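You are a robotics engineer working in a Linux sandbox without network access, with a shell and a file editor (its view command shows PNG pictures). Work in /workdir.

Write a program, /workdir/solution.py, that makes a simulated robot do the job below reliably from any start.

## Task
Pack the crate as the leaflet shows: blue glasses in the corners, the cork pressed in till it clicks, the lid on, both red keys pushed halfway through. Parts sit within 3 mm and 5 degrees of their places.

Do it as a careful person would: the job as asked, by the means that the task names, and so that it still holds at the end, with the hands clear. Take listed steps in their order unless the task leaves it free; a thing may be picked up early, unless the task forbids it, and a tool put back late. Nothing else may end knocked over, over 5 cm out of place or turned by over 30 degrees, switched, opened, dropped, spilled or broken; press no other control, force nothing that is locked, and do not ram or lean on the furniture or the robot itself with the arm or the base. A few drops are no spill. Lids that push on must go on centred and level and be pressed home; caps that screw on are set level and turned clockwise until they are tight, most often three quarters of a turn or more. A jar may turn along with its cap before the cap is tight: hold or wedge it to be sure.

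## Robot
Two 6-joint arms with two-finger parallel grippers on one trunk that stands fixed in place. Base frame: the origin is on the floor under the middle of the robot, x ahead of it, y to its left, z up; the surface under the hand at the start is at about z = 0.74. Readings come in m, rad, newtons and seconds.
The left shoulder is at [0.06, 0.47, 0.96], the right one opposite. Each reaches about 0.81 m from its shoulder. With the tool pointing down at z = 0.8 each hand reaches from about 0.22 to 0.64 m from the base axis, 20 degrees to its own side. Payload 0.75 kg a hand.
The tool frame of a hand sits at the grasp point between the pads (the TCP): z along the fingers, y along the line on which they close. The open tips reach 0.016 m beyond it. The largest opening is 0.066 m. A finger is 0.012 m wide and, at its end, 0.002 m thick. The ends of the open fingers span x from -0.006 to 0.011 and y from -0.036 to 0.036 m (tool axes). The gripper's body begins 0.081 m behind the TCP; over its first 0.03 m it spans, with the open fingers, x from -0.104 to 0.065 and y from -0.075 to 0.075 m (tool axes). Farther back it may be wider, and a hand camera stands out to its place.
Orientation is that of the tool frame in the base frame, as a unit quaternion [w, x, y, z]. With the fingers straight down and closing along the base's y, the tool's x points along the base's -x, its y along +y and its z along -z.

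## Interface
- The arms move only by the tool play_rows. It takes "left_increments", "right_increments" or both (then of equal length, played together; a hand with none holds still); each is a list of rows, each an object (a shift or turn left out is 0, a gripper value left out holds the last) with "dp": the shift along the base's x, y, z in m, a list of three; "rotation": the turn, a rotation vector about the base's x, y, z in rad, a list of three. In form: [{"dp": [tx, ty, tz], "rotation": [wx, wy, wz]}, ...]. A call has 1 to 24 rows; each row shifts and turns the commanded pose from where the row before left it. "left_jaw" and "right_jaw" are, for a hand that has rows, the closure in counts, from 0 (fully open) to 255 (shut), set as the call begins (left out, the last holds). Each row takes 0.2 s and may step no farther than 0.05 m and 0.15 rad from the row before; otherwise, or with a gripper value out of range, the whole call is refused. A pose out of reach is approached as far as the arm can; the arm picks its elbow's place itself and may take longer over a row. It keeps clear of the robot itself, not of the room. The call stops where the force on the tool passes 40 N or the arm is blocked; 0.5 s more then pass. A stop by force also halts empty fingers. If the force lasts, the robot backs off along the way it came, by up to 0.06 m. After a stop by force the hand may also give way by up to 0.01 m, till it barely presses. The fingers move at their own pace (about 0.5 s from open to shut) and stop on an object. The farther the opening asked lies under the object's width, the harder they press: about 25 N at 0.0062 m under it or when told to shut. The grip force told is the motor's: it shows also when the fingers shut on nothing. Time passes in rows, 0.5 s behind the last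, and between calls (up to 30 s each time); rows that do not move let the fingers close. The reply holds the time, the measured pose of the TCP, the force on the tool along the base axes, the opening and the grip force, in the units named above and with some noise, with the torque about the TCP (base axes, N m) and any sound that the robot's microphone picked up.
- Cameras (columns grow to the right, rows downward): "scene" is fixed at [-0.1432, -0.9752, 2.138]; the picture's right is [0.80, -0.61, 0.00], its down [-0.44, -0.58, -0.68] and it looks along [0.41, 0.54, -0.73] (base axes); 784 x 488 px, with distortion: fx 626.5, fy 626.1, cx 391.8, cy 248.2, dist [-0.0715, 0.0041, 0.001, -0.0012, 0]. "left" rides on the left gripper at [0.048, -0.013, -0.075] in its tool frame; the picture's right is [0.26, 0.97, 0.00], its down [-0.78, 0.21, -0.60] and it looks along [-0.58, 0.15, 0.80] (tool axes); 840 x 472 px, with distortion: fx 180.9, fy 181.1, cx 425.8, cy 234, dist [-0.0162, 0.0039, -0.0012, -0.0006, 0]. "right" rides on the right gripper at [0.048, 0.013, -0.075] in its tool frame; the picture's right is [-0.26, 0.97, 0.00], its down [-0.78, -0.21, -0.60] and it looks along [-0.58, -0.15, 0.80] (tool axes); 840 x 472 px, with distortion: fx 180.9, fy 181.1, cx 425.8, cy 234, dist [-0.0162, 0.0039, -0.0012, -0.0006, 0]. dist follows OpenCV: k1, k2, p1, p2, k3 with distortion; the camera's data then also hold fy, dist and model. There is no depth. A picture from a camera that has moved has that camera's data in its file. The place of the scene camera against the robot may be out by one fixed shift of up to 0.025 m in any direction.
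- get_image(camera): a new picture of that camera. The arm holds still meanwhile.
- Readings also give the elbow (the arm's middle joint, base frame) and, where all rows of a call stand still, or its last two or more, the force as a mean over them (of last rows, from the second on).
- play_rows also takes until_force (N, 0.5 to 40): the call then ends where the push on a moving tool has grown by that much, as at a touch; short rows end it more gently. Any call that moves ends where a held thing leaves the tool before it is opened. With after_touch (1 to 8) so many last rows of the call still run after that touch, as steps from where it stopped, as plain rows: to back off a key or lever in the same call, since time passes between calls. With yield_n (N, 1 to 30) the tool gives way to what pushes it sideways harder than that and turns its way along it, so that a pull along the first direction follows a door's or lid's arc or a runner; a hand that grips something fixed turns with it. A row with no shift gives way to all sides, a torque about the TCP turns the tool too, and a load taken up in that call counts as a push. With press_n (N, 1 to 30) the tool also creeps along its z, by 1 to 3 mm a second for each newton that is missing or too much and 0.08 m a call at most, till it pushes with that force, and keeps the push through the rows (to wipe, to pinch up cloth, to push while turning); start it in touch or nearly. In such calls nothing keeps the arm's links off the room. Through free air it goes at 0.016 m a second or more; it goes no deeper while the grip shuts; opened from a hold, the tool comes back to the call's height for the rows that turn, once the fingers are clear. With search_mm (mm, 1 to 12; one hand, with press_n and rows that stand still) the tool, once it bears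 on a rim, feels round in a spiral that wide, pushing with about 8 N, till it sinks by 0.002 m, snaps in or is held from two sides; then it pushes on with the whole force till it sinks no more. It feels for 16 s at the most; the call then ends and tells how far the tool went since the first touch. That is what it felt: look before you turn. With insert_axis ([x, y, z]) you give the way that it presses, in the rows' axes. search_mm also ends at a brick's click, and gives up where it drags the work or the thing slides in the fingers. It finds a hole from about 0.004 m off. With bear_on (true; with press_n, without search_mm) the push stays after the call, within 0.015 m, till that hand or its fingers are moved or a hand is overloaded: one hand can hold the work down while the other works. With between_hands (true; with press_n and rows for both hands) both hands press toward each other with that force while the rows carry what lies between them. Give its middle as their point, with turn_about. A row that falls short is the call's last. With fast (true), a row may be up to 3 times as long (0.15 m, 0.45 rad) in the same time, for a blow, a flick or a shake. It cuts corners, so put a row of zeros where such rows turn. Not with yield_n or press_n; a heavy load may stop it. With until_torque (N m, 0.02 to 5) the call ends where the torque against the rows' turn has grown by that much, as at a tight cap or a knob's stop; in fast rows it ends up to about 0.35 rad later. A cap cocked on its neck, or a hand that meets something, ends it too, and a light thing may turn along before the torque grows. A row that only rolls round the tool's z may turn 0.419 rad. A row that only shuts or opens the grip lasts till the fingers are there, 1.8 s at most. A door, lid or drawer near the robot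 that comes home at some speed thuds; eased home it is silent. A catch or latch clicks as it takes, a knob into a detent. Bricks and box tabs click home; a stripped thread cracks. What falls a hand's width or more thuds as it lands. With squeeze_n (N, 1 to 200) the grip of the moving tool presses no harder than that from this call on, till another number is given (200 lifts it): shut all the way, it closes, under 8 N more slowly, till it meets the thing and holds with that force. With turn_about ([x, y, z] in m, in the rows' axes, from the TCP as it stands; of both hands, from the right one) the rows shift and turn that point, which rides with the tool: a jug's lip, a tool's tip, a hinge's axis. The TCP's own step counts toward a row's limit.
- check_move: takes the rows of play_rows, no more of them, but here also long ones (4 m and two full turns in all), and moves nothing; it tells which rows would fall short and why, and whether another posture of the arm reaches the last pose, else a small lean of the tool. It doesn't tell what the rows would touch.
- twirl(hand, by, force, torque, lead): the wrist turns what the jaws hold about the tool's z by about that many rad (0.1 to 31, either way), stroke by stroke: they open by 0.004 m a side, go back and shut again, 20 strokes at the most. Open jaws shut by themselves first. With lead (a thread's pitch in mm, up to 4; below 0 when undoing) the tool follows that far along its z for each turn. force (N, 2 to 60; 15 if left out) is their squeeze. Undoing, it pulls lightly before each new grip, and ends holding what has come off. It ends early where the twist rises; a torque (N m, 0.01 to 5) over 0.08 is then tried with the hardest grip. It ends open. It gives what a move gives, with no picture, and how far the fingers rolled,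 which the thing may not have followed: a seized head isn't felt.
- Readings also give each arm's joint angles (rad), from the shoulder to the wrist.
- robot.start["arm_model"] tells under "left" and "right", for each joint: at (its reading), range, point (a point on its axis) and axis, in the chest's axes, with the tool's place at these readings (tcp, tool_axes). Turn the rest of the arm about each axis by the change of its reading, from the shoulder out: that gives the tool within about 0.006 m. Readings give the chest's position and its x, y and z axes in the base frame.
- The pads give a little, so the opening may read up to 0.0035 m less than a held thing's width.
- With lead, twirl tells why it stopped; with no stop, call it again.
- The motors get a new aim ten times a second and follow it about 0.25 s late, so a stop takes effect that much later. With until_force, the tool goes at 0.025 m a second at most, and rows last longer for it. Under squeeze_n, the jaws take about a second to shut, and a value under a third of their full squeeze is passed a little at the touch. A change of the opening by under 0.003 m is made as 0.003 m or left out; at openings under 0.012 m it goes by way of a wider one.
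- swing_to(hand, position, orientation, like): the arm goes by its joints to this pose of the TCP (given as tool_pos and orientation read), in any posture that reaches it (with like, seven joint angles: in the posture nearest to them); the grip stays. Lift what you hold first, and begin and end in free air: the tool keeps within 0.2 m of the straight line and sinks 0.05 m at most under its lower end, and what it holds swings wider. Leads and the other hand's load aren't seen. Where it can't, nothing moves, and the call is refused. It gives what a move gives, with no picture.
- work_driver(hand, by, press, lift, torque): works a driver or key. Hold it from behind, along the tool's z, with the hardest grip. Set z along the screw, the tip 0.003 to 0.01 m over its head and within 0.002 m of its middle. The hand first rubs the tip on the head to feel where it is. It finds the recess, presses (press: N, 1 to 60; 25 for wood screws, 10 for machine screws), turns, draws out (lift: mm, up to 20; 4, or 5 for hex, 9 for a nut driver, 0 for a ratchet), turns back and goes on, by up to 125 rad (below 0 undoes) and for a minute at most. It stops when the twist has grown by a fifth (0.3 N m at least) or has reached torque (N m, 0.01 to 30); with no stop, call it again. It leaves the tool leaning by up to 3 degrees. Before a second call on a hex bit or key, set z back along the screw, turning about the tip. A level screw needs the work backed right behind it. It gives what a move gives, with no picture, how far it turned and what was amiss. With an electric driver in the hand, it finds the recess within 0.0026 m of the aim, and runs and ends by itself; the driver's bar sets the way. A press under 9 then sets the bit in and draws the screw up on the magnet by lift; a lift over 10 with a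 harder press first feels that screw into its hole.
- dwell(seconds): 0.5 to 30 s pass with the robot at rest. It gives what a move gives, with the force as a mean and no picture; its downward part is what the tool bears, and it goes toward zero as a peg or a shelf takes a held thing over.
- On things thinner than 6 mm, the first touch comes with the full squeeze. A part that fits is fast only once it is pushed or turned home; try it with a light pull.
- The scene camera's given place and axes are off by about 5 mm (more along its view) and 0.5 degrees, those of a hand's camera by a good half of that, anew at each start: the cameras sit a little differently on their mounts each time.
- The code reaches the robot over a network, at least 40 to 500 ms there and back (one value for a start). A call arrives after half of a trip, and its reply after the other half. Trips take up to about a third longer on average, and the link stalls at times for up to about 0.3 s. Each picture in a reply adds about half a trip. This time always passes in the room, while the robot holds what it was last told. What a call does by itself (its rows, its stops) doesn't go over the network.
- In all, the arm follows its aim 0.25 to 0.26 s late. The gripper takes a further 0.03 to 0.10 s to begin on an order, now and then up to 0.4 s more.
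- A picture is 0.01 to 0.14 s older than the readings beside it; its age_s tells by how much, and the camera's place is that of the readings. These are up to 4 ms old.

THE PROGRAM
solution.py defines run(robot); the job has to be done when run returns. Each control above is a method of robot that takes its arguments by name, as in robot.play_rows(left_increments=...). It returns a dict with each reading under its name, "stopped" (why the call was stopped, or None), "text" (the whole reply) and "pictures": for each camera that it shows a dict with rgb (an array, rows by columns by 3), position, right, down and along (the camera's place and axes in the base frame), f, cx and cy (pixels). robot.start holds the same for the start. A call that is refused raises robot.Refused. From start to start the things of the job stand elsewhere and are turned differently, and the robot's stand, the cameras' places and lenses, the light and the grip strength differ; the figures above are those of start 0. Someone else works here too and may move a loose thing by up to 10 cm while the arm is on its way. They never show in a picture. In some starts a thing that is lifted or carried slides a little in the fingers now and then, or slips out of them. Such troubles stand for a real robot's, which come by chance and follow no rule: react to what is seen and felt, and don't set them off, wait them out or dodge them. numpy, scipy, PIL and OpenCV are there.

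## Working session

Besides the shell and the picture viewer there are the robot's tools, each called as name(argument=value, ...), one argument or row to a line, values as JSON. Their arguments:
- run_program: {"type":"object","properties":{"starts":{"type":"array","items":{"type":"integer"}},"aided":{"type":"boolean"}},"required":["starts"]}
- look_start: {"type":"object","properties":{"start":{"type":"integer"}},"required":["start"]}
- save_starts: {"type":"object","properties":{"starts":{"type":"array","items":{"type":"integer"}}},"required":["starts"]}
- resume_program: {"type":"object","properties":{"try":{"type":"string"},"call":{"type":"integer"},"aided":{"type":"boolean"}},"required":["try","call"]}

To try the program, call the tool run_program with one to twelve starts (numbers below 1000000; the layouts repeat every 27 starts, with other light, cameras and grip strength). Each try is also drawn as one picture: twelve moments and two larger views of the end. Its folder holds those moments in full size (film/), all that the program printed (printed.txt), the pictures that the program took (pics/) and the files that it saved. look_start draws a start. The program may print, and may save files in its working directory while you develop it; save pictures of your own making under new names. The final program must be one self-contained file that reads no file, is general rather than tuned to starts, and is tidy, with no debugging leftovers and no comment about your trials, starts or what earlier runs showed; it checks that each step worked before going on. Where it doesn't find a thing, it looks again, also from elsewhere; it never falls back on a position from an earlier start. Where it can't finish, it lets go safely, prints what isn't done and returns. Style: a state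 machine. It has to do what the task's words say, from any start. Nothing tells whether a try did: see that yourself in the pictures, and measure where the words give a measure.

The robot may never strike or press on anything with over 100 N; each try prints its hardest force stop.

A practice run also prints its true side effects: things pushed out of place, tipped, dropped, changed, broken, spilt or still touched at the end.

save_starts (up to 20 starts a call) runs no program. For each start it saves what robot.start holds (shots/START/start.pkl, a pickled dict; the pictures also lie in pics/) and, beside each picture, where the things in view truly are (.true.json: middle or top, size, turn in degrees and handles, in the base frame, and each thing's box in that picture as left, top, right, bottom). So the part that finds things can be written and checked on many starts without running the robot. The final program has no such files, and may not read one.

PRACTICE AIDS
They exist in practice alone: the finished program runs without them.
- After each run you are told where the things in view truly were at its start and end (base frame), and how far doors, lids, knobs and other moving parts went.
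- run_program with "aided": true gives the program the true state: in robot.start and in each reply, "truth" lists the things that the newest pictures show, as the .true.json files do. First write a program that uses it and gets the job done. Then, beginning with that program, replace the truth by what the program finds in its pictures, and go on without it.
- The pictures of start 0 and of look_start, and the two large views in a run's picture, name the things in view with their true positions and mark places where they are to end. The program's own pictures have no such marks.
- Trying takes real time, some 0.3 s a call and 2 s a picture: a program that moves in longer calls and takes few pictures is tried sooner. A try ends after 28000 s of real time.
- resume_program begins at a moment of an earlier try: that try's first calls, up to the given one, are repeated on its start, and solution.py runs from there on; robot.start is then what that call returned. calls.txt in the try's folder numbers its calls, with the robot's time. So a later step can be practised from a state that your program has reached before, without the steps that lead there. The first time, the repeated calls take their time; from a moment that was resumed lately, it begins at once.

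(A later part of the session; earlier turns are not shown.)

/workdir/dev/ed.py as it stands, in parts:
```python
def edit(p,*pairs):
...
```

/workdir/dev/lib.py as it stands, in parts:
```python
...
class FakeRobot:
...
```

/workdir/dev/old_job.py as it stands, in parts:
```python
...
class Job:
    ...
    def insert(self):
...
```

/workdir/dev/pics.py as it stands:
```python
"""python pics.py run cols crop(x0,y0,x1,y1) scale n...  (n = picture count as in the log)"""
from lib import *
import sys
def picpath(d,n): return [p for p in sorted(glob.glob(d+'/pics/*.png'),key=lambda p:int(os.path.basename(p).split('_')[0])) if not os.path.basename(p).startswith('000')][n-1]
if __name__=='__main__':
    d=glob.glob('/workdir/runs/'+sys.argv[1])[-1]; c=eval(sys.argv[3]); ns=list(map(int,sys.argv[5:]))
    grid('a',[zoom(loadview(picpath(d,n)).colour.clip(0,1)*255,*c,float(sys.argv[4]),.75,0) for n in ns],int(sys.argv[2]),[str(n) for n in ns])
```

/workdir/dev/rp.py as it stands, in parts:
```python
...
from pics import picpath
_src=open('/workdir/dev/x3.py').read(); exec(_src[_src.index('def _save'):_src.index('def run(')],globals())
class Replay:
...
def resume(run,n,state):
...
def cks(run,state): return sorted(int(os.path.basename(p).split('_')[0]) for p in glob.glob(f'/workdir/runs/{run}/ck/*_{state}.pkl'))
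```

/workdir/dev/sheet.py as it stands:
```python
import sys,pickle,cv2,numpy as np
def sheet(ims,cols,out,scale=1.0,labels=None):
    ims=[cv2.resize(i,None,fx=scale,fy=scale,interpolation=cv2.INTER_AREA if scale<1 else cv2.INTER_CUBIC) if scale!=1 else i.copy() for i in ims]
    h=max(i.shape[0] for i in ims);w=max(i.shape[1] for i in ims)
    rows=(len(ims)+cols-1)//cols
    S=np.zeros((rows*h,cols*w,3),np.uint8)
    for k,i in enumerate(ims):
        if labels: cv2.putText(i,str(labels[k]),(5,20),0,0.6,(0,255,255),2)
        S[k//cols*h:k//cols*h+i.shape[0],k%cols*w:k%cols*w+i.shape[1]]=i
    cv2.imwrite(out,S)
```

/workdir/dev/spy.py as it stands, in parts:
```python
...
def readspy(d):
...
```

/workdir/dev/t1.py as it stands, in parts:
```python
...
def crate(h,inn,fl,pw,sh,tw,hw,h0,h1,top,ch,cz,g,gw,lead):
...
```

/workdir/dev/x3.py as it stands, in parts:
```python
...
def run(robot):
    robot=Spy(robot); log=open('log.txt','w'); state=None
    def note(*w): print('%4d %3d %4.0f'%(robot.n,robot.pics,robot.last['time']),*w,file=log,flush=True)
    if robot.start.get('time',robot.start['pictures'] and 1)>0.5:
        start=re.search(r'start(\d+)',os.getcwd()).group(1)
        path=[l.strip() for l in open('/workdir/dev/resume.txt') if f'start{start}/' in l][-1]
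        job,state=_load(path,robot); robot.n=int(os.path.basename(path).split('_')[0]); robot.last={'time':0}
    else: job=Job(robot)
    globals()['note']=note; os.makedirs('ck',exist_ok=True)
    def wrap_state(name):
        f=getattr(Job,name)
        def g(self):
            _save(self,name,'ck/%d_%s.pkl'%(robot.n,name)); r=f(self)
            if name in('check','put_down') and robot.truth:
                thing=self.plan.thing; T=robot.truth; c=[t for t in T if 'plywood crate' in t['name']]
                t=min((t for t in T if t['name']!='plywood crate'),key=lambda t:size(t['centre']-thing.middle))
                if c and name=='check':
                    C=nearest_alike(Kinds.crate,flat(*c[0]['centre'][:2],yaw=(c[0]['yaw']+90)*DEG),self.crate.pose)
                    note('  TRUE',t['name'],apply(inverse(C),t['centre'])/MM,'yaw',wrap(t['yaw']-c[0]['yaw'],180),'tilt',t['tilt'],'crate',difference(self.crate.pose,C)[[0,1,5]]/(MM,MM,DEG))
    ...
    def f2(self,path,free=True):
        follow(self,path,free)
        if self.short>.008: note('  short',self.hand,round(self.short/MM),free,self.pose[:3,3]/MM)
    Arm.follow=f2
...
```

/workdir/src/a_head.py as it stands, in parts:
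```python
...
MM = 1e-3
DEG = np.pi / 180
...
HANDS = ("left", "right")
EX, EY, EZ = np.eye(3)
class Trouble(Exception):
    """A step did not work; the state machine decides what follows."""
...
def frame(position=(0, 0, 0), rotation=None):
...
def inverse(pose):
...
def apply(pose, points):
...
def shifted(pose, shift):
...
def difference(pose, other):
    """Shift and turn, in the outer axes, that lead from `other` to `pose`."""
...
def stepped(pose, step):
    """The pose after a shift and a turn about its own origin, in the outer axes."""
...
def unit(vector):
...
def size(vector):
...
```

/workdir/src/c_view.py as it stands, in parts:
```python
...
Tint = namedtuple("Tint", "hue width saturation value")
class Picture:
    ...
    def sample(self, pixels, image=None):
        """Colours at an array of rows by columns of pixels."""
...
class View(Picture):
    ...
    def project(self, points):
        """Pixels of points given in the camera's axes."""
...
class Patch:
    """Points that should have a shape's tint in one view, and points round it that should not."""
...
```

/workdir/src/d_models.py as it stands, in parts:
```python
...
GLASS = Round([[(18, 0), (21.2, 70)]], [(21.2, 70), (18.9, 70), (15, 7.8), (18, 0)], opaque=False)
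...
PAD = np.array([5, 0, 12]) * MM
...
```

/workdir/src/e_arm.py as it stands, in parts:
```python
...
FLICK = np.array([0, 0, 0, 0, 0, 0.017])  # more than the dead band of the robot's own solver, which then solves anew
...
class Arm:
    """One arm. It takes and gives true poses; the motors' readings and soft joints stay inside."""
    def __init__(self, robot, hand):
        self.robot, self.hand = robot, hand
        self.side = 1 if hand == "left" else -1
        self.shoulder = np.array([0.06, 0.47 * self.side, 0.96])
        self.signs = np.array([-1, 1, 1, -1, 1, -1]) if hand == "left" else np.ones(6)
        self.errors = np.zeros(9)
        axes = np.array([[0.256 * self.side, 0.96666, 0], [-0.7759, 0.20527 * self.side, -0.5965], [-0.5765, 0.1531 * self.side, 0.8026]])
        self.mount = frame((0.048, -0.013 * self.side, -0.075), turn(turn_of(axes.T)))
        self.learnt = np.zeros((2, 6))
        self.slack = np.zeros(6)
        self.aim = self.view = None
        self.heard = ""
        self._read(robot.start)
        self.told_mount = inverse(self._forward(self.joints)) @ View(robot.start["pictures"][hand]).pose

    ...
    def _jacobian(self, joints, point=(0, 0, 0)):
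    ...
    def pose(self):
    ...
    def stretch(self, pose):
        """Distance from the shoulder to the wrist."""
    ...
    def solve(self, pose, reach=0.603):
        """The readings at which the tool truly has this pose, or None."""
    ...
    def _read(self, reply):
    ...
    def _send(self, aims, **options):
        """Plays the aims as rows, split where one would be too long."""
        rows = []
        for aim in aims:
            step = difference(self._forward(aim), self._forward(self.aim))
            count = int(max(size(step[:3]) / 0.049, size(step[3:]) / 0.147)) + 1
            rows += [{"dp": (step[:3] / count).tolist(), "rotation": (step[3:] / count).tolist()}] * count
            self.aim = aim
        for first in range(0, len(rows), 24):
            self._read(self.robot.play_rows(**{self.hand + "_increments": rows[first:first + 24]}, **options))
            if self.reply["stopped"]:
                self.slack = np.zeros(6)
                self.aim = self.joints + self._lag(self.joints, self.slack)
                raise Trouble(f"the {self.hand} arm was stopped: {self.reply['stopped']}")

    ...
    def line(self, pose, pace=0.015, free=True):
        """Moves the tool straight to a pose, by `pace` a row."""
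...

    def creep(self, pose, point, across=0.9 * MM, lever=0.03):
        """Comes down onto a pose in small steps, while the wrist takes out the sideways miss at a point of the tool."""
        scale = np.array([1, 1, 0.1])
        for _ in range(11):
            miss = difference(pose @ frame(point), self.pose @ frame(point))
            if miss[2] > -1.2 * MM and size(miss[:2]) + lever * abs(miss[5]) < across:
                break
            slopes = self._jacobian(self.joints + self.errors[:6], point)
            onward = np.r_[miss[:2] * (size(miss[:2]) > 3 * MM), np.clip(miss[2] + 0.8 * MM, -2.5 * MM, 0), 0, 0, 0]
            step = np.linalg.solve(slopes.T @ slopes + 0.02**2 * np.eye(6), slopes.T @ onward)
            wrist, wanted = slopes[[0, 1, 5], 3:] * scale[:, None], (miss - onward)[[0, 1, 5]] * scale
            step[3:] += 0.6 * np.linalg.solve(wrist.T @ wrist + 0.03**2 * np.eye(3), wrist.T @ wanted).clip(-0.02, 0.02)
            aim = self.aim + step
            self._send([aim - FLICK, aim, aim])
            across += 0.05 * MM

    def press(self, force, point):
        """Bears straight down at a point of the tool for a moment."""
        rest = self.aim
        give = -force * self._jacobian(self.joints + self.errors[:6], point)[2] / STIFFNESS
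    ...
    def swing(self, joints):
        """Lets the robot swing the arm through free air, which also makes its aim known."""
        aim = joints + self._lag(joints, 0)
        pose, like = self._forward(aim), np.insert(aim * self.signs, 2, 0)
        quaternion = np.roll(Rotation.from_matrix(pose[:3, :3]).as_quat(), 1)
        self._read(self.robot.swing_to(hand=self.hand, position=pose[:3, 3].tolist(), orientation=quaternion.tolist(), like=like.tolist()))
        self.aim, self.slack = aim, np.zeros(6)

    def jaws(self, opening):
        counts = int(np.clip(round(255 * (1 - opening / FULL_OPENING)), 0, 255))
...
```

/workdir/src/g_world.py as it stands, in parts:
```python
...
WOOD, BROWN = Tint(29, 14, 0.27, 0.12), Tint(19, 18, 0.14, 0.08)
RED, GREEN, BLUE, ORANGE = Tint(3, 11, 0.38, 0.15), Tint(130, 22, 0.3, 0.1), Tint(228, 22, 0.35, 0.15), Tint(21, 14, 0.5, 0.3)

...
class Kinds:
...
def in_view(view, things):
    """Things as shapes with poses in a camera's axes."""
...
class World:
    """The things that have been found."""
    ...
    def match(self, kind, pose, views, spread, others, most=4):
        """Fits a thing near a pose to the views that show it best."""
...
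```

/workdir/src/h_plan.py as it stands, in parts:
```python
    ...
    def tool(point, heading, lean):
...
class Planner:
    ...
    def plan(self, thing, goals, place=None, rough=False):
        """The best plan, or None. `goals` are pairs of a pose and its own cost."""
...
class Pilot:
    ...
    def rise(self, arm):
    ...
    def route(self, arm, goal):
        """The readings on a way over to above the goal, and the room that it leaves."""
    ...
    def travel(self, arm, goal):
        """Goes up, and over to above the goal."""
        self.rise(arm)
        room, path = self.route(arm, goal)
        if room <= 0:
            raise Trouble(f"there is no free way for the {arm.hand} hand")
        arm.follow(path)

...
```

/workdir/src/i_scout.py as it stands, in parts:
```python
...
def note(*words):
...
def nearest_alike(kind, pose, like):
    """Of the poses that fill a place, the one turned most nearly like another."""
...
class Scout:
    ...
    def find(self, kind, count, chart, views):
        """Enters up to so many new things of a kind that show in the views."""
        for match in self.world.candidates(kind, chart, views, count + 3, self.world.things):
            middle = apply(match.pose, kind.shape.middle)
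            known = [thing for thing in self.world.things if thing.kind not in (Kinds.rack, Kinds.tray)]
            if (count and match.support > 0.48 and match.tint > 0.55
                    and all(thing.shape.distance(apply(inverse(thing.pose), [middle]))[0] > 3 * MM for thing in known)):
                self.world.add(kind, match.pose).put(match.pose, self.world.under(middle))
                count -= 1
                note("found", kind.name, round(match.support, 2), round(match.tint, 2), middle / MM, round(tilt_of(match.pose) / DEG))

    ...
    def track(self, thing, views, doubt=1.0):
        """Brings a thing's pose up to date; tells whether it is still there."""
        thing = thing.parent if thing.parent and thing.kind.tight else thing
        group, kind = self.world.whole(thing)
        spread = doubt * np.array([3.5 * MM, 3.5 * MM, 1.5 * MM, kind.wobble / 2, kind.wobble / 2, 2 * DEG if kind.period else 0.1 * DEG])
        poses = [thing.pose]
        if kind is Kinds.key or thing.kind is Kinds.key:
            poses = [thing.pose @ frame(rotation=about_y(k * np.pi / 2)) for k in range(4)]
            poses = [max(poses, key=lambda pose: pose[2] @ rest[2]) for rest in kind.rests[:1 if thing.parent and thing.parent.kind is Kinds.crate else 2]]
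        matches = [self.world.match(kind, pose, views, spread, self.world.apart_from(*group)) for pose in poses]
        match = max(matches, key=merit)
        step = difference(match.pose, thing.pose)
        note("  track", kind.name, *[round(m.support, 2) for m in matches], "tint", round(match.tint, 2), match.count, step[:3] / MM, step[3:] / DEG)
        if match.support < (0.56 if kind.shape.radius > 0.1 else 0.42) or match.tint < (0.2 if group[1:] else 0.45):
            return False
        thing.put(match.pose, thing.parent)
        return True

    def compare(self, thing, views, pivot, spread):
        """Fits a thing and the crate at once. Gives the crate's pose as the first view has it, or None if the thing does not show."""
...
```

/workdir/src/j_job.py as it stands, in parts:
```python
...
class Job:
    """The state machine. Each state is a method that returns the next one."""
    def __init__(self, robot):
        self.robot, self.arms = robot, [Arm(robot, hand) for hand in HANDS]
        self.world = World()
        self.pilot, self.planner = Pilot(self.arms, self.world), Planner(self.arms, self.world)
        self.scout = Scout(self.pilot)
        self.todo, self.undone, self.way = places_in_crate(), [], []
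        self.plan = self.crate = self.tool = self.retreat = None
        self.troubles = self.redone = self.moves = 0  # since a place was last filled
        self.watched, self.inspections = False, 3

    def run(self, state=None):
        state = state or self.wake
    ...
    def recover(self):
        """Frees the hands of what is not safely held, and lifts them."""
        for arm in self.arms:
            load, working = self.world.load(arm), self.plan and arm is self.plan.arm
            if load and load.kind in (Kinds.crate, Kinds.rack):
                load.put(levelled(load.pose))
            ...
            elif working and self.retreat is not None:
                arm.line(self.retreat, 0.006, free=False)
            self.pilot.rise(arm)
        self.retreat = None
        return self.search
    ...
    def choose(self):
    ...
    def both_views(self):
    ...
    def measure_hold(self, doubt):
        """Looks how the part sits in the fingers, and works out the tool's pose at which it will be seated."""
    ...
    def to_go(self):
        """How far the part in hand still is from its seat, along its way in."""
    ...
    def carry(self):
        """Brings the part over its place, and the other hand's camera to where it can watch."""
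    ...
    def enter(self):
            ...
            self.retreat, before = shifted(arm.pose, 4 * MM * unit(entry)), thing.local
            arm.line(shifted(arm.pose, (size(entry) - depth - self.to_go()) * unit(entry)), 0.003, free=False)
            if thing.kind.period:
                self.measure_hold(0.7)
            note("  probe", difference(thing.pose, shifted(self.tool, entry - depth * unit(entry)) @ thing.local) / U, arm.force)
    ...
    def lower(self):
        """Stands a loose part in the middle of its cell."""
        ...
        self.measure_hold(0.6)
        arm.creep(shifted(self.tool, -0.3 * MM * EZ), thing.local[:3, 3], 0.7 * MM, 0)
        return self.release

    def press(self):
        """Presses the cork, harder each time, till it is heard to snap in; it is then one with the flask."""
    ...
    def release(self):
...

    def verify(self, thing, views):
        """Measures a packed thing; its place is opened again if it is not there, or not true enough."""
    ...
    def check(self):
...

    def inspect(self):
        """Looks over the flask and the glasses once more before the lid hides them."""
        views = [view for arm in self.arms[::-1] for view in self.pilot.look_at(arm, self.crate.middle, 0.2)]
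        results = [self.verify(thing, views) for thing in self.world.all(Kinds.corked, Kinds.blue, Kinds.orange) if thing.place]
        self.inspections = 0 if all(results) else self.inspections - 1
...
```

```bash
cd /workdir/dev; cat > q2.py <<'E'
"""HSV of tinted things over all tracks in replays"""
from rp import *
import sys
rec=[]
_m=World.match
def m(self,kind,pose,views,spread,others,most=4):
    r=_m(self,kind,pose,views,spread,others,most)
    if r.support>.5 and kind.shape is GLASS:
        v=views[-1]; seen=inverse(v.pose)@r.pose; p=Patch(v,kind.shape,kind.tint,seen,in_view(v,others))
        if len(p.inner)>10:
            c=v.sample(v.project(apply(seen,p.inner))[None],v._fields['hsv'])[0]
            print(kind.name,'%.2f %.2f'%(r.support,r.tint),'h',np.percentile(c[:,0],(10,50,90)).round(),'s',np.percentile(c[:,1],(10,50,90)),'v',np.percentile(c[:,2],(10,50,90)))
    return r
World.match=m
for run in sys.argv[1:]:
    for n in cks(run,'choose'):
        job,robot=resume(run,n,'choose'); note=lambda *w:0
        if job.todo and job.todo[0].kind is Kinds.orange:
            try: job.choose()()
            except (Trouble,StopIteration) as e: print('  ',e)
E
python q2.py 014_start0 014_start10 2>&1 | head -60
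```

```text
take orange glass right 2.7 [ 481.53 -126.96  779.55] lean 20 stretch 0.507 to [313.77  53.17 747.5 ]
orange glass 0.71 0.58 h [17. 24. 29.] s [0.3  0.56 0.73] v [0.55 0.63 0.73]
  track orange glass 0.71 tint 0.58 124 [-0.17 -0.28 -0.28] [-0.23 -0.39  0.  ]
orange glass 0.69 0.64 h [14. 19. 26.] s [0.38 0.61 0.73] v [0.53 0.57 0.72]
  track orange glass 0.69 tint 0.64 263 [-0.08  0.1  -0.58] [-0.05  0.07  0.  ]
take orange glass right 0.0 [ 470.8  -192.34  779.16] lean 10 stretch 0.477 to [369.54  -0.93 747.5 ]
orange glass 0.67 0.59 h [17. 25. 31.] s [0.22 0.55 0.69] v [0.54 0.64 0.73]
  track orange glass 0.67 tint 0.59 100 [-0.69  0.82 -0.8 ] [-0.06  0.05  0.  ]
orange glass 0.71 0.59 h [17. 24. 28.] s [0.26 0.56 0.77] v [0.48 0.63 0.73]
  track orange glass 0.71 tint 0.59 290 [-0.03 -0.46  0.53] [-0.03  0.05  0.  ]
take orange glass left 0.3 [366.29  -1.24 782.41] lean 10 stretch 0.558 to [368.52  -1.04 747.5 ]
orange glass 0.65 0.87 h [26. 29. 33.] s [0.52 0.66 0.76] v [0.37 0.52 0.64]
  track orange glass 0.65 tint 0.87 109 [ 1.57  0.19 -0.46] [-0.17  0.01 -0.  ]
orange glass 0.66 0.89 h [26. 30. 32.] s [0.55 0.66 0.75] v [0.31 0.48 0.59]
  track orange glass 0.66 tint 0.89 241 [-1.    0.07 -0.02] [ 0.02  0.44 -0.  ]
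take orange glass right 2.0 [ 459.89 -258.6   777.91] lean 20 stretch 0.442 to [314.45 -55.32 747.5 ]
orange glass 0.71 0.60 h [15. 22. 28.] s [0.27 0.55 0.76] v [0.45 0.51 0.59]
  track orange glass 0.71 tint 0.6 113 [0.8  0.04 0.85] [ 0.19  0.35 -0.  ]
orange glass 0.71 0.62 h [15. 20. 26.] s [0.34 0.55 0.71] v [0.37 0.43 0.49]
  track orange glass 0.71 tint 0.62 294 [-0.02  0.07  1.01] [ 0.06 -0.16  0.  ]
take orange glass right 0.0 [ 448.7  -322.55  779.52] lean 1 stretch 0.427 to [260.65  -2.58 747.5 ]
orange glass 0.76 0.40 h [20. 24. 35.] s [0.31 0.52 0.71] v [0.51 0.54 0.63]
  track orange glass 0.76 tint 0.4 122 [ 1.26  0.55 -0.54] [ 0.21 -0.04 -0.  ]
   the orange glass is not where it was
   no orange glass is in sight
   no orange glass is in sight
   no orange glass is in sight
   no orange glass is in sight
   no orange glass is in sight
take orange glass right 2.4 [ 521.87 -231.04  777.85] lean 20 stretch 0.497 to [312.21  54.25 747.5 ]
orange glass 0.70 0.63 h [13. 22. 26.] s [0.35 0.62 0.76] v [0.52 0.58 0.72]
  track orange glass 0.7 tint 0.63 100 [ 0.99 -0.36  0.02] [-0.69  0.14  0.  ]
orange glass 0.68 0.72 h [12. 18. 25.] s [0.44 0.67 0.76] v [0.47 0.52 0.66]
  track orange glass 0.68 tint 0.72 246 [-0.01 -0.23  0.1 ] [-0.29 -0.04 -0.  ]
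take orange glass right 0.0 [ 523.24 -298.28  778.31] lean 10 stretch 0.482 to [365.98   0.32 747.5 ]
orange glass 0.70 0.67 h [17. 24. 30.] s [0.24 0.64 0.75] v [0.52 0.61 0.73]
  track orange glass 0.7 tint 0.67 100 [-0.02  0.28 -0.49] [-0.26  0.27 -0.  ]
orange glass 0.72 0.65 h [14. 23. 27.] s [0.26 0.66 0.79] v [0.46 0.6  0.71]
  track orange glass 0.72 tint 0.65 248 [-0.11  0.11 -0.1 ] [ 0.    0.15 -0.  ]
take orange glass right 3.3 [ 523.4  -364.46  778.83] lean 21 stretch 0.464 to [311.91 -54.67 747.5 ]
orange glass 0.63 0.56 h [15. 22. 25.] s [0.3  0.52 0.68] v [0.46 0.48 0.57]
  track orange glass 0.63 tint 0.56 100 [-0.69 -0.82 -1.3 ] [-0.94 -0.17 -0.  ]
orange glass 0.63 0.65 h [14. 18. 24.] s [0.42 0.58 0.71] v [0.44 0.46 0.52]
  track orange glass 0.63 tint 0.65 246 [-0.03  0.05  0.01] [-0.04  0.13 -0.  ]
take orange glass right 0.0 [ 522.05 -430.51  778.15] lean 1 stretch 0.48 to [255.66   0.06 747.5 ]
orange glass 0.73 0.50 h [20. 23. 34.] s [0.28 0.56 0.71] v [0.48 0.5  0.58]
  track orange glass 0.73 tint 0.5 98 [-0.57  0.7  -0.66] [ 0.56  0.31 -0.  ]
orange glass 0.73 0.56 h [19. 23. 34.] s [0.22 0.57 0.74] v [0.44 0.49 0.54]
  track orange glass 0.73 tint 0.56 242 [0.42 0.02 0.19] [-0.18 -0.37  0.  ]
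take orange glass left 0.2 [368.33  -0.22 780.63] lean 11 stretch 0.554 to [366.73   0.03 747.5 ]
orange glass 0.57 0.47 h [19. 25. 32.] s [0.25 0.47 0.74] v [0.37 0.51 0.58]
  track orange glass 0.57 tint 0.47 110 [-0.8  -0.72  1.67] [-0.01 -0.07  0.  ]
orange glass 0.61 0.43 h [17. 23. 28.] s [0.22 0.44 0.76] v [0.3  0.45 0.54]
  track orange glass 0.61 tint 0.43 276 [0.16 0.07 0.21] [ 0.09 -0.24 -0.  ]
   the orange glass is not where it was
take orange glass left 0.0 [368.06  -0.53 782.4 ] lean 11 stretch 0.55 to [366.72   0.12 747.58]
orange glass 0.61 0.49 h [19. 25. 32.] s [0.25 0.47 0.74] v [0.36 0.51 0.57]
  track orange glass 0.61 tint 0.49 110 [-0.48 -1.61 -0.57] [-0.62  0.13  0.  ]
orange glass 0.64 0.46 h [17. 23. 28.] s [0.22 0.47 0.77] v [0.31 0.47 0.55]
  track orange glass 0.64 tint 0.46 259 [-0.27 -0.1   0.21] [-0.24  0.16 -0.  ]
```

```bash
cd /workdir/dev; cat > q3.py <<'E'
"""glass: what the check finds, in the tool's axes"""
from rp import *
import sys
np.set_printoptions(precision=1,suppress=True,linewidth=200,formatter={'float':lambda x:'%4.1f'%x})
for run in sys.argv[1:]:
    for n in cks(run,'carry'):
        job,robot=resume(run,n,'carry'); out=[]; note=lambda *w:out.append(w)
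        if job.plan.thing.shape is not GLASS: continue
        arm,th=job.plan.arm,job.plan.thing
        try:
            job.carry(); job.lower(); a=apply(inverse(arm.pose),apply(th.pose,[(0,0,.058)]))[0]; R=arm.pose[:3,:3]; m0=difference(th.pose,job.tool@th.local); tilt=difference(th.pose,job.tool@th.local)[3:]; f=arm.force
            job.release(); job.check()
        except (Trouble,StopIteration) as e: print('  ',e); continue
        miss=[w for w in out if w[0]=='  check'][0][3]
        c=[w for w in out if w[0]=='  compare']
        print(run[4:],n,arm.hand[0],'head %4.0f'%(np.arctan2(-R[1,0],-R[0,0])/DEG),'lean %2.0f'%(np.arccos(-R[2,2])/DEG),'hold',(a-PAD)/MM,'seated',R.T@m0[:3]/MM,'check',R.T@(miss[:3]*(1,1,0)),R.T@miss[3:],'F',f,c[1][1:3],c[2][1:3])
E
python q3.py 014_start0 014_start10 2>&1 | head -60
```

```text
  watcher False [391.0 448.7 981.8] [ 0.2  0.0 -1.0]
  compare 70/176 81/309 [ 0.3  0.1 -0.4  0.1 -0.2  0.1] [-0.3 -0.3 -1.1 -0.1 -0.1  0.1] [ 0.0  0.0  0.0  0.0  0.0  0.0]
  compare 69/167 81/415 [-0.1 -0.0  0.1 -0.1  0.1 -0.0] [ 0.6 -0.7 -0.6  0.0  0.1 -0.1] [ 0.0  0.0  0.0  0.0  0.0  0.0]
  seated [-0.2  0.2 -0.3 -0.1 -0.3 -0.0] [ 0.9  0.6  3.2] 40.3
  compare 70/148 81/417 [-0.9  0.7 -0.9 -0.3  0.2  0.1] [-0.3  0.4 -0.7  0.1 -0.1  0.0] [ 0.0  0.0  0.0  0.0  0.0  0.0]
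  check blue glass True [-0.8  0.5 -0.4 -0.4  0.3 -0.0]
Traceback (most recent call last):
  File "/workdir/dev/q3.py", line 14, in <module>
    miss=[w for w in out if w[0]=='  check'][0][3]
         ~~~~~~~~~~~~~~~~~~~~~~~~~~~~~~~~~~~^^^
IndexError: list index out of range
```

```bash
cd /workdir/dev; sed -i 's/out=\[\]; note=lambda/out=[]; import lib; lib.note=lambda/' q3.py; python q3.py 014_start0 014_start10 2>&1 | head -60
```

```text
start0 352 r head   60 lean 20 hold [ 0.1  0.1  0.4] seated [ 0.0  0.2  0.3] check [-0.0  0.9 -0.0] [-0.0  0.5  0.0] F [ 0.9  0.6  3.2] ('69/167', '81/415') ('70/148', '81/417')
start0 375 r head   30 lean 10 hold [-0.6  0.0 -0.2] seated [ 0.3 -0.2 -0.3] check [ 0.4  0.1 -0.1] [-0.1  0.1  0.0] F [-1.6 -1.7 -0.1] ('71/167', '81/652') ('73/164', '81/710')
start0 400 r head   30 lean  2 hold [-1.9 -0.3 -0.8] seated [ 1.0 -0.2  0.1] check [ 1.2  0.8  0.0] [ 0.7 -1.4 -0.0] F [ 1.3  1.3  5.9] ('70/176', '80/547') ('71/140', '80/625')
start0 428 r head   90 lean  1 hold [-0.5 -0.0  0.4] seated [ 0.4  0.1 -0.0] check [-0.1  1.2 -0.0] [-0.1 -1.5 -0.0] F [-0.5 -0.7 11.8] ('72/172', '79/566') ('68/140', '80/615')
start0 453 r head   45 lean 20 hold [-0.5  0.0 -0.7] seated [-0.2  0.4  0.2] check [-0.3  0.6  0.1] [-0.0  0.4  0.0] F [ 0.5  0.7  3.8] ('77/167', '79/432') ('77/162', '78/498')
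start0 478 r head   90 lean 11 hold [-0.2 -0.1 -0.8] seated [ 0.2  0.7 -0.2] check [ 0.2  2.2  0.0] [ 0.5  0.1 -0.1] F [-1.4 -2.1  4.2] ('74/164', '80/372') ('71/167', '79/448')
start0 505 l head -105 lean 11 hold [-1.2 -0.2 -1.4] seated [ 0.1 -0.3 -0.6] check [ 0.9  0.2 -0.2] [ 0.4  0.2 -0.1] F [-1.4  1.5  1.4] ('72/175', '80/299') ('68/164', '80/378')
start0 531 r head  -44 lean 21 hold [ 0.7  0.1 -1.0] seated [-0.2  0.0  0.0] check [-1.3  0.1  0.5] [ 0.1  0.0 -0.1] F [ 0.4  0.2  0.6] ('73/172', '79/386') ('73/149', '80/425')
start10 324 r head   76 lean 20 hold [-0.3  0.1 -0.9] seated [-0.1  0.2  0.4] check [-1.2 -0.2  0.4] [-0.2  0.6  0.1] F [-2.8 -5.6  2.5] ('69/152', '74/436') ('71/144', '78/407')
start10 347 r head   44 lean  9 hold [-0.1 -0.1 -3.3] seated [ 0.2  0.6 -0.4] check [-0.5 -0.0  0.1] [-0.2  0.1  0.0] F [-2.4 -3.4  0.4] ('75/174', '77/628') ('71/169', '78/694')
start10 373 r head   45 lean  0 hold [-0.9 -0.1 -2.5] seated [ 0.3 -0.8  0.5] check [-0.7 -1.7 -0.0] [ 0.9 -2.2 -0.0] F [-0.3 -1.2  5.4] ('68/172', '74/567') ('68/157', '77/569')
start10 396 r head   90 lean  2 hold [-0.6 -0.0  0.1] seated [-0.2 -0.1  0.0] check [-1.6 -1.6 -0.1] [ 0.1 -1.1 -0.0] F [-1.9 -2.6 -0.2] ('72/170', '77/533') ('70/155', '78/558')
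start10 425 l head  -90 lean 11 hold [ 0.6 -0.2  0.1] seated [ 0.5 -0.2 -1.0] check [ 0.5  0.7 -0.1] [ 0.6  0.5 -0.1] F [-1.1  1.0  3.5] ('65/179', '73/414') ('67/173', '71/467')
start10 456 r head  135 lean 19 hold [ 0.4  0.0  0.7] seated [ 0.3  0.1 -0.4] check [ 0.1 -1.6 -0.1] [-0.1  0.3  0.0] F [-3.5 -5.3  0.3] ('71/164', '74/472') ('74/146', '76/496')
start10 481 r head   90 lean 10 hold [-0.0  0.1 -0.4] seated [ 1.0  0.2  0.3] check [ 0.7 -1.3 -0.1] [-0.2  0.3  0.0] F [ 1.2  0.2  3.9] ('71/170', '78/374') ('68/144', '80/424')
start10 508 r head  -44 lean 21 hold [ 0.6 -0.0 -2.3] seated [ 0.5  0.2 -0.7] check [ 0.8  0.3 -0.3] [-0.0  0.5  0.0] F [-2.2 -3.8  1.2] ('74/164', '75/412') ('74/155', '76/435')
start10 530 r head   90 lean  1 hold [-0.7 -0.0  0.4] seated [-0.0 -0.3  0.0] check [-0.4 -1.5 -0.0] [-0.3 -1.2 -0.0] F [-0.1 -0.2  9.0] ('72/171', '78/397') ('72/147', '78/499')
start10 583 l head  -89 lean 13 hold [-0.1 -0.3 -0.6] seated [-0.0 -0.4  0.5] check [-0.2  0.5  0.0] [ 0.1  0.4 -0.0] F [ 0.8 -1.2  0.6] ('63/180', '77/258') ('66/145', '76/378')
start10 613 r head   45 lean 20 hold [-1.3  0.1 -5.2] seated [-0.4 -0.2 -0.7] check [-1.6 -0.7  0.6] [ 0.1  0.8 -0.0] F [ 1.4  0.1  4.5] ('75/172', '73/302') ('74/168', '75/381')
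start10 639 r head  135 lean 10 hold [ 0.1  0.1  0.1] seated [ 0.1 -0.7 -0.9] check [-0.2 -2.5  0.1] [ 0.0 -0.2  0.0] F [-0.3  0.2  1.4] ('75/171', '78/288') ('73/140', '80/368')
start10 665 r head  136 lean 10 hold [-0.6  0.1 -2.6] seated [ 0.5  0.8  0.5] check [ 0.2 -1.3 -0.0] [ 0.1  0.4 -0.0] F [ 0.1 -1.9  4.5] ('73/173', '78/283') ('73/145', '80/347')
start10 698 l head  -90 lean 12 hold [-0.5 -0.3 -1.7] seated [-0.2  0.5 -0.4] check [-0.2  1.2  0.0] [ 0.0  0.5 -0.0] F [-2.1  1.8  0.7] ('64/180', '75/286') ('64/147', '76/370')
start10 727 r head   45 lean 20 hold [-0.4  0.1 -2.3] seated [-0.2 -0.4 -0.6] check [-1.7 -1.0  0.6] [-0.2  0.6  0.1] F [ 0.9  0.0  5.4] ('74/162', '74/293') ('74/168', '75/386')
start10 763 l head  -90 lean 12 hold [ 1.5 -0.2 -0.1] seated [ 0.3 -1.0  0.2] check [ 0.1 -0.4 -0.0] [ 0.2  0.5 -0.0] F [-1.8  2.2  2.0] ('62/176', '77/263') ('67/148', '75/391')
```

```bash
cd /workdir/dev; grep -n "short left" ../runs/014_start10/log.txt | head -5; cat > q4.py <<'E'
from rp import *
import lib,sys
np.set_printoptions(precision=1,suppress=True,linewidth=200,formatter={'float':lambda x:'%5.1f'%x})
run=sys.argv[1]
f=Arm.follow
def g(self,path,free=True):
    f(self,path,free)
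    if self.hand==sys.argv[2]: print(self.robot.n,'miss',(self.joints-path[-1])/MM,'aim-read',(self.aim-self.joints)/MM,'slack',self.slack.round().astype(int),'learnt',self.learnt[:,1]/MM,round(self.short/MM))
Arm.follow=g
for n in cks(run,'choose'):
    if not int(sys.argv[3])<=n<=int(sys.argv[4]): continue
    job,robot=resume(run,n,'choose'); lib.note=lambda *w:0; s=job.choose
    try:
        while True:
            s=s()
            if s.__name__=='choose': break
    except (Trouble,StopIteration) as e: print(e)
E
python q4.py 014_start10 left 400 600
```

```text
262: 571 143 1022   short left 9 True [368.7 -7.4 894.5]
264: 574 144 1026   short left 11 True [369.8 -5.6 857.4]
267: 584 145 1041   short left 11 True [372.5 -9.2 955.7]
270: 587 146 1045   short left 10 True [367.5 -7.6 905.5]
328: 685 165 1210   short left 9 True [368.6 -7.1 895.7]
414 miss [  2.3   0.4 -11.8  -0.8   0.8  -1.7] aim-read [ -5.0 -12.9  -2.2  -2.0   0.1   4.9] slack [-1  1 -1 -1  1  1] learnt [ -3.6  -7.3] 5
417 miss [  0.1   7.6 -25.2   2.9  18.1   2.5] aim-read [ -2.6 -20.1  28.1  -6.4 -23.0   1.8] slack [ 0  1  1 -1 -1  1] learnt [ -3.6  -7.3] 4
419 miss [ -0.4   2.6 -19.0  -3.4  12.7  -0.1] aim-read [  3.1 -19.6  27.1  -4.9 -20.1   2.2] slack [ 1  1  1 -1 -1  1] learnt [ -3.6  -7.3] 5
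424 miss [  0.9   7.6 -14.7  -2.6  11.6  -2.6] aim-read [ -0.7 -62.4   7.7   6.2 -11.5  -1.3] slack [ 1 -1 -1  1  1 -1] learnt [ -3.6  -7.3] 1
425 miss [  0.3   0.1  -4.3  -1.3   5.7   3.1] aim-read [ -1.0 -57.9  -1.6   7.3  -7.2  -4.7] slack [ 1 -1 -1  1  1 -1] learnt [ -3.6  -7.3] 1
426 miss [  0.6   1.8 -11.7   2.4   5.5  -3.2] aim-read [ -1.6 -56.7  -1.9   4.4  -4.7  -1.0] slack [ 1 -1 -1  1  1 -1] learnt [ -3.6  -7.3] 3
427 miss [ -3.9  10.2 -24.4   3.4  15.5  -4.4] aim-read [ -2.5 -64.6  28.5   0.5 -22.5   3.2] slack [-1 -1  1  1 -1 -1] learnt [ -3.6  -7.3] 3
429 miss [ -0.1   4.5 -24.6  -1.2  10.4   0.0] aim-read [  5.0 -24.0  26.5  -7.2 -15.7   8.8] slack [ 1  1  1 -1 -1  1] learnt [ -3.6  -7.3] 7
430 miss [  4.6   3.6 -17.0  -6.5  13.9   4.5] aim-read [  0.4 -17.8  19.3  -0.2 -19.0   2.7] slack [ 1  1  1 -1 -1  1] learnt [ -3.6  -8.7] 4
444 miss [ -0.1   8.9 -16.3  -5.4   6.9   5.6] aim-read [ -0.5 -61.5   7.2   7.4  -6.3  -4.8] slack [ 1 -1 -1  1  1 -1] learnt [ -3.6  -8.7] 3
446 miss [  2.0   3.7 -16.4  -2.5   8.1  -0.8] aim-read [ -1.3 -59.4   7.7   6.8  -7.6  -3.2] slack [ 1 -1 -1  1  1 -1] learnt [ -3.6  -8.7] 4
447 miss [ -8.1   0.4  -2.8   4.8  -3.0 -10.9] aim-read [ 11.0 -32.6   3.8  -2.1  -2.8   7.9] slack [ 1 -1  1  1 -1 -1] learnt [ -3.8  -8.7] 2
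549 miss [ -1.5   6.6 -18.2  -4.1   9.3  -2.7] aim-read [ -1.2 -19.9   4.3  -1.0  -8.1   6.7] slack [-1  1 -1 -1  1  1] learnt [ -3.8 -11.3] 4
551 miss [ -3.6   5.9 -28.0   4.1  12.6  -9.0] aim-read [  6.7 -23.0  14.0  -6.6 -11.7  12.2] slack [ 1  1 -1 -1  1  1] learnt [ -3.8 -13.7] 6
554 miss [  3.2 -10.5  -1.3   1.7  -4.4   1.2] aim-read [  3.7 -10.5   5.3  -8.3  -1.1   6.0] slack [ 1  1  1 -1 -1  1] learnt [ -3.8 -13.7] 7
the orange glass is not where it was
571 miss [ -3.5   9.5 -41.0   2.6  20.7 -13.2] aim-read [  0.8 -28.9  27.0  -5.1 -19.7  16.4] slack [-1  1 -1 -1  1  1] learnt [ -5.7 -17.5] 9
574 miss [  0.2  -8.2 -18.1   5.9  10.8  -8.3] aim-read [  6.2 -17.6  21.6  -9.5 -16.4  14.3] slack [ 1  1  1 -1 -1  1] learnt [ -5.7 -17.5] 11
576 miss [  1.4  -4.4  -9.6  -3.2   7.4  -3.7] aim-read [  5.2 -16.3  16.4  -4.4 -13.8  12.5] slack [ 1  1  1 -1 -1  1] learnt [ -5.7 -17.5] 6
582 miss [  0.5   5.8 -10.7   5.3   2.6  -0.3] aim-read [  1.6 -60.5   1.0  -3.0  -2.1   2.6] slack [ 1 -1 -1  1  1 -1] learnt [ -5.7 -17.5] 2
583 miss [  0.7  15.1 -32.0  -0.4  18.8  -2.3] aim-read [  0.9 -73.6  23.2  -2.1 -18.4   3.3] slack [ 1 -1 -1  1  1 -1] learnt [ -5.7 -17.5] 3
584 miss [ -0.2   3.9 -38.6  -3.0  15.2  -2.2] aim-read [  1.1 -70.6  25.3   1.4 -14.5   1.7] slack [ 1 -1 -1  1  1 -1] learnt [ -5.7 -17.5] 11
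585 miss [ -2.5   8.6 -19.4   1.5   9.7   0.2] aim-read [ -0.7 -64.6  20.7   0.7 -15.0  -3.2] slack [-1 -1  1  1 -1 -1] learnt [ -9.1 -17.5] 3
587 miss [ -5.3  -2.2 -23.4   2.1   8.4  -9.5] aim-read [ 10.1 -23.8  24.5  -5.8 -13.5  12.7] slack [ 1  1  1 -1 -1  1] learnt [ -9.1 -17.5] 10
588 miss [  4.5  -8.4  -4.4   2.1  -1.9  -4.6] aim-read [  4.7 -14.4   6.7  -6.8  -3.2  11.3] slack [ 1  1  1 -1 -1  1] learnt [ -9.1 -14.1] 7
597 miss [ -1.4  -2.4 -14.4   0.7  13.1  -7.7] aim-read [  3.4 -55.5   7.9  -0.5 -13.2   7.3] slack [ 1 -1 -1  1  1 -1] learnt [ -9.1 -14.1] 6
599 miss [  1.0  -0.0  -9.9  -0.1  10.0   3.0] aim-read [  3.5 -56.3   2.7  -3.5 -10.5   2.4] slack [ 1 -1 -1  1  1 -1] learnt [ -9.1 -14.1] 3
600 miss [ -6.7  -6.6  -7.5  -3.9   4.2  -1.9] aim-read [  9.6 -31.1   8.5   6.2 -12.5  -1.1] slack [ 1 -1  1  1 -1 -1] learnt [ -6.5 -14.1] 5
```

```bash
cd /workdir/dev; head -5 ../runs/014_start10/calls.txt | cut -c1-200; cat > q5.py <<'E'
from rp import *
import sys
np.set_printoptions(precision=1,suppress=True,linewidth=200,formatter={'float':lambda x:'%5.1f'%x})
d='/workdir/runs/'+sys.argv[1]; L=readspy(d); arms={h:Arm(FakeRobot(L[0][2]),h) for h in HANDS}; cmd={}
for i,(nm,k,r) in enumerate(L):
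    if nm=='swing_to': cmd[k['hand']]=frame(k['position'],Rotation.from_quat(np.roll(k['orientation'],-1)).as_matrix())
    if nm=='play_rows':
        for h in HANDS:
            rows=k.get(h+'_increments')
            if rows:
                for x in rows: cmd[h]=stepped(cmd[h],np.r_[x['dp'],x['rotation']])
                a=arms[h]; a._read(r); j=a.solve(cmd[h],.61)
                if h==sys.argv[2] and len(rows)>8 and j is not None and abs(a.pose[1,3])>.43 and abs(a.pose[0,3]-.39)<.02: print(i,'aim-read',(j-a.joints)/MM,difference(cmd[h],a.pose)/U)
                if j is None or a.stretch(cmd[h])>.603: print(i,h,'aim far',a.stretch(cmd[h]))
E
python q5.py 014_start10 left;  python q5.py 014_start10 right | head -40
```

```text
1 1.8 s swing_to
2 3.4 s swing_to
3 6.6 s play_rows
4 6.8 s get_image
5 10.5 s play_rows
19 aim-read [  2.9 -27.2   2.6   2.7  -8.1   2.1] [  0.2   1.4   8.5   0.0  -1.9  -0.0]
39 aim-read [ -1.2 -26.2   0.4   1.0   0.3  -5.7] [ -0.8  -0.2   8.5  -0.1  -1.5   0.2]
61 aim-read [  6.3 -36.1  12.9   1.4  -9.2  -1.1] [ -2.6   2.5   8.1  -0.1  -1.9   0.4]
314 aim-read [  9.5 -30.0   2.0   0.7  -7.4  12.1] [  0.3   3.2   9.5   0.0  -2.0  -0.2]
447 aim-read [ 11.0 -32.6   3.8  -2.1  -2.8   7.9] [ -1.2   3.4   9.6  -0.2  -1.8   0.2]
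564 aim-read [ 11.3 -28.7  -1.5  -3.0  -0.5   9.1] [ -0.1   3.2  10.0  -0.2  -1.7   0.2]
600 aim-read [  9.6 -31.1   8.5   6.2 -12.5  -1.1] [ -0.5   4.3   8.0   0.2  -2.0   0.5]
714 aim-read [ 13.0 -33.6   3.7   2.4  -3.8   9.9] [ -1.0   4.8  10.0   0.1  -1.9   0.1]
782 aim-read [ 10.5 -29.1   3.1   4.8  -7.0   3.9] [ -0.1   4.3   8.9   0.2  -1.9   0.3]
796 aim-read [ 17.0 -29.4   5.9  -2.4 -12.1  21.1] [  0.2   5.2   8.2  -0.1  -2.0  -0.2]
816 aim-read [  6.1 -35.2   9.4   1.6  -5.9   1.5] [ -2.3   2.5   8.8  -0.0  -1.8   0.2]
840 aim-read [ 12.7 -31.8   6.8   2.3  -5.8   9.9] [ -1.4   4.7   8.6   0.1  -1.8   0.1]
860 aim-read [ 11.7 -38.8  15.0  -2.9 -10.3  12.1] [ -3.0   3.6   8.3  -0.2  -1.9   0.0]
880 aim-read [ 21.0 -32.3   6.7  -4.0  -6.1  21.9] [ -1.2   6.3   8.7  -0.1  -1.8   0.0]
36 aim-read [ -4.3 -33.7   2.3   0.0  -4.2  -1.2] [ -0.5  -1.4  10.5   0.1  -2.0  -0.2]
56 aim-read [  2.1 -26.5  -2.1  -3.1  -4.9   8.9] [  1.0   0.2   9.6   0.1  -1.9  -0.3]
66 aim-read [  0.1 -26.0   1.4  -3.4  -9.0   3.7] [  0.8  -0.5   8.4  -0.0  -1.9  -0.1]
97 aim-read [ -0.5 -21.2  -4.0  -5.5  -9.4  13.6] [  2.5  -1.0   8.6  -0.0  -2.0  -0.7]
131 aim-read [ -0.8 -28.7  -1.4  -3.0  -5.5  11.9] [  0.9  -0.7  10.6   0.1  -2.0  -0.7]
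165 aim-read [ -3.1 -25.8  -4.3   0.3   3.9   2.6] [ -0.0  -1.0   9.7   0.1  -1.5  -0.3]
233 aim-read [  0.3 -26.0  -3.7  -3.1  -2.1  13.6] [  0.9  -0.4   9.8   0.1  -1.8  -0.7]
270 aim-read [ -1.0 -24.4 -14.0  -1.9  -0.6   3.4] [  3.5  -0.5  12.7   0.1  -2.2  -0.2]
413 aim-read [ -9.4 -23.6  -2.3   1.4  -4.1  -0.4] [  1.1  -2.8   8.6   0.2  -1.7  -0.5]
548 aim-read [ -5.8 -28.2  -0.7   0.2  -4.1  -0.0] [  0.5  -1.8   9.7   0.1  -1.9  -0.3]
569 aim-read [ -2.2 -28.8  -0.4  -5.3  -2.6   7.6] [  0.1  -1.7   9.8  -0.1  -1.8  -0.5]
682 aim-read [ -3.4 -26.2  -1.0  -1.8  -3.4   6.7] [  0.4  -1.4   9.1   0.1  -1.8  -0.5]
747 aim-read [  1.1 -26.0   1.0  -2.5  -7.1  11.8] [  0.5  -0.0   8.5   0.1  -1.8  -0.6]
789 aim-read [ -0.4 -33.3   3.9  -0.6  -8.2  10.5] [ -0.3  -0.3  10.2   0.3  -2.1  -0.6]
806 aim-read [ -5.2 -29.6   2.1  -0.1  -6.3   2.6] [  0.1  -1.7   9.3   0.2  -1.9  -0.4]
830 aim-read [  2.1 -30.7   1.5  -1.7  -7.1  14.6] [  0.2   0.4   9.9   0.2  -2.1  -0.7]
854 aim-read [ -0.2 -27.7   3.6  -3.1  -9.1   9.6] [  0.1  -0.6   8.3   0.1  -1.9  -0.5]
870 aim-read [ -0.3 -26.6  -1.9  -1.1  -5.6   7.6] [  1.0  -0.2   9.6   0.1  -1.9  -0.4]
893 aim-read [  1.6 -27.4   1.3   0.5  -7.5   9.6] [  0.4   0.6   8.9   0.3  -1.9  -0.5]
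```

```bash
cd /workdir/dev; python - <<'E'
from ed import edit
edit('e_arm.py',
'''        self.aim = self.view = None
''','''        self.aim = self.view = None
        self.calls = 0  # since the robot's aim was last known exactly; it drifts a little with each
''',
'''            self._read(self.robot.play_rows(**{self.hand + "_increments": rows[first:first + 24]}, **options))
''','''            self._read(self.robot.play_rows(**{self.hand + "_increments": rows[first:first + 24]}, **options))
            self.calls += 1
''',
'''        self.aim, self.slack = aim, np.zeros(6)

    def jaws''','''        self.aim, self.slack, self.calls = aim, np.zeros(6), 0

    def jaws''',
('    def creep(self','    def press('),'''    def creep(self, pose, point, across=0.9 * MM, lever=0.03):
        """Comes down onto a pose in small steps, unless held up, while the wrist takes out the sideways miss at a point of the tool."""
        scale, owed = np.array([1, 1, 0.1]), 0
        for _ in range(12):
            here = self.pose @ frame(point)
            miss = difference(pose @ frame(point), here)
            if miss[2] > -1.2 * MM and size(miss[:2]) + lever * abs(miss[5]) < across or owed > 8 * MM:
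                break
            slopes = self._jacobian(self.joints + self.errors[:6], point)
            onward = np.r_[miss[:2] * (size(miss[:2]) > 3 * MM), np.clip(miss[2] + 0.8 * MM, -2.5 * MM, 0), 0, 0, 0]
            step = np.linalg.solve(slopes.T @ slopes + 0.02**2 * np.eye(6), slopes.T @ onward)
            wrist, wanted = slopes[[0, 1, 5], 3:] * scale[:, None], (miss - onward)[[0, 1, 5]] * scale
            step[3:] += 0.6 * np.linalg.solve(wrist.T @ wrist + 0.03**2 * np.eye(3), wrist.T @ wanted).clip(-0.02, 0.02)
            aim = self.aim + step
            self._send([aim - FLICK, aim, aim])
            owed = max(owed + apply(self.pose, point)[2] - here[2, 3] - onward[2], 0)
            across += 0.05 * MM

''')
edit('h_plan.py','''        self.rise(arm)
        room, path = self.route(arm, goal)
        if room <= 0:''','''        self.rise(arm)
        if arm.calls > 25:
            arm.swing(arm.joints)
        room, path = self.route(arm, goal)
        if room <= 0:''')
edit('g_world.py','Tint(21, 14, 0.5, 0.3)','Tint(22, 14, 0.42, 0.25)')
edit('i_scout.py',
'''            if (count and match.support > 0.48 and match.tint > 0.55
''','''            if (count and match.support > 0.48 and match.tint > (0.3 if match.support > 0.62 else 0.55)
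''',
'match.tint < (0.2 if group[1:] else 0.45):','match.tint < (0.2 if match.support > 0.55 else 0.45):')
edit('j_job.py',
'''        self.watched, self.inspections = False, 3
''','''        self.watched, self.inspections = False, 3
        self.settling = {arm: np.zeros(3) for arm in self.arms}  # how far, in the tool's axes, a glass ends from where it is aimed
''',
('''            arm.line(shifted(arm.pose, (size(entry) - depth''','''            if thing.kind.period:
                self.measure_hold(0.7)'''),'''            if upright:
                arm.creep(shifted(self.tool, entry - depth * EZ), thing.local[:3, 3], 3 * MM, 0)
            else:
                arm.line(shifted(arm.pose, (size(entry) - depth - self.to_go()) * unit(entry)), 0.003, free=False)
''',
'''            arm.line(self.retreat, 0.006, free=False)
        raise Trouble(f"the {thing.kind.name} does not go in")''','''            arm.line(self.retreat, 0.006, free=False)
            arm.line(shifted(self.tool, entry + 0.03 * EZ))
        raise Trouble(f"the {thing.kind.name} does not go in")''',
'''        arm.creep(shifted(self.tool, -0.3 * MM * EZ), thing.local[:3, 3], 0.7 * MM, 0)
''','''        allowance = self.tool[:3, :3] @ self.settling[arm] * (1, 1, 0) * (thing.shape is GLASS)
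        arm.creep(shifted(self.tool, -0.3 * MM * EZ - allowance), thing.local[:3, 3], 0.7 * MM, 0)
''',
('    def verify(self','    def inspect('),'''    def verify(self, thing, views, tolerance):
        """Measures a packed thing; its place is opened again if it is not there, or not true enough."""
        place, tight = thing.place, thing.kind.tight
        spread = np.array([0.6 * MM] * 2 + [1.2 * MM] + [0.3 * DEG] * 3 if tight else [1.5 * MM] * 2 + [0.8 * MM] + [1 * DEG] * 3)
        shows = any(self.scout.compare(thing, views, frame(thing.middle), factor * spread) is not None for factor in (1, 3))
        seat = nearest_alike(thing.kind, place.pose, thing.local)
        miss = difference(thing.local @ frame(thing.shape.middle), seat @ frame(thing.shape.middle))
        note("  check", thing.kind.name, shows, miss / U)
        if shows and size(miss[:2]) < (3 * MM if tight else tolerance) and abs(miss[2]) < 3 * MM and size(miss[3:]) < 4 * DEG:
            thing.local = seat if tight else thing.local
            return True
        thing.place = None
        self.todo.insert(0, place)
        if not shows:
            raise Trouble(f"the {thing.kind.name} does not show in its place")
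        return False

    def check(self):
        arm, thing, place = self.plan.arm, self.plan.thing, self.plan.place
        good = self.verify(thing, self.both_views(), min(2.1 + 0.3 * self.redone, 2.9) * MM)
        if thing.shape is GLASS:
            miss = thing.middle - apply(self.crate.pose @ place.pose, GLASS.middle)
            self.settling[arm] += 0.4 * self.tool[:3, :3].T @ (miss * (1, 1, 0)).clip(-2.5 * MM, 2.5 * MM)
        if good:
            self.troubles = self.redone = self.moves = 0
            self.planner.shunned = []
        else:
            self.redone += 1
        return self.choose

''',
'results = [self.verify(thing, views) for','results = [self.verify(thing, views, 3 * MM) for')
E
python - <<'E'
s=open('/workdir/dev/x3.py').read()
s=s.replace("    else: job=Job(robot)\n","    else:\n        job=Job(robot)\n        exec(open('/workdir/dev/mode.py').read())\n")
s=s.replace("if self.short>.008","if self.short>.009")
open('/workdir/dev/x3.py','w').write(s)
E
echo "job.todo=job.todo[-3:]; job.inspections=0" > mode.py
cd ..; python build.py dev/x3.py
```

```text
(no output)
```

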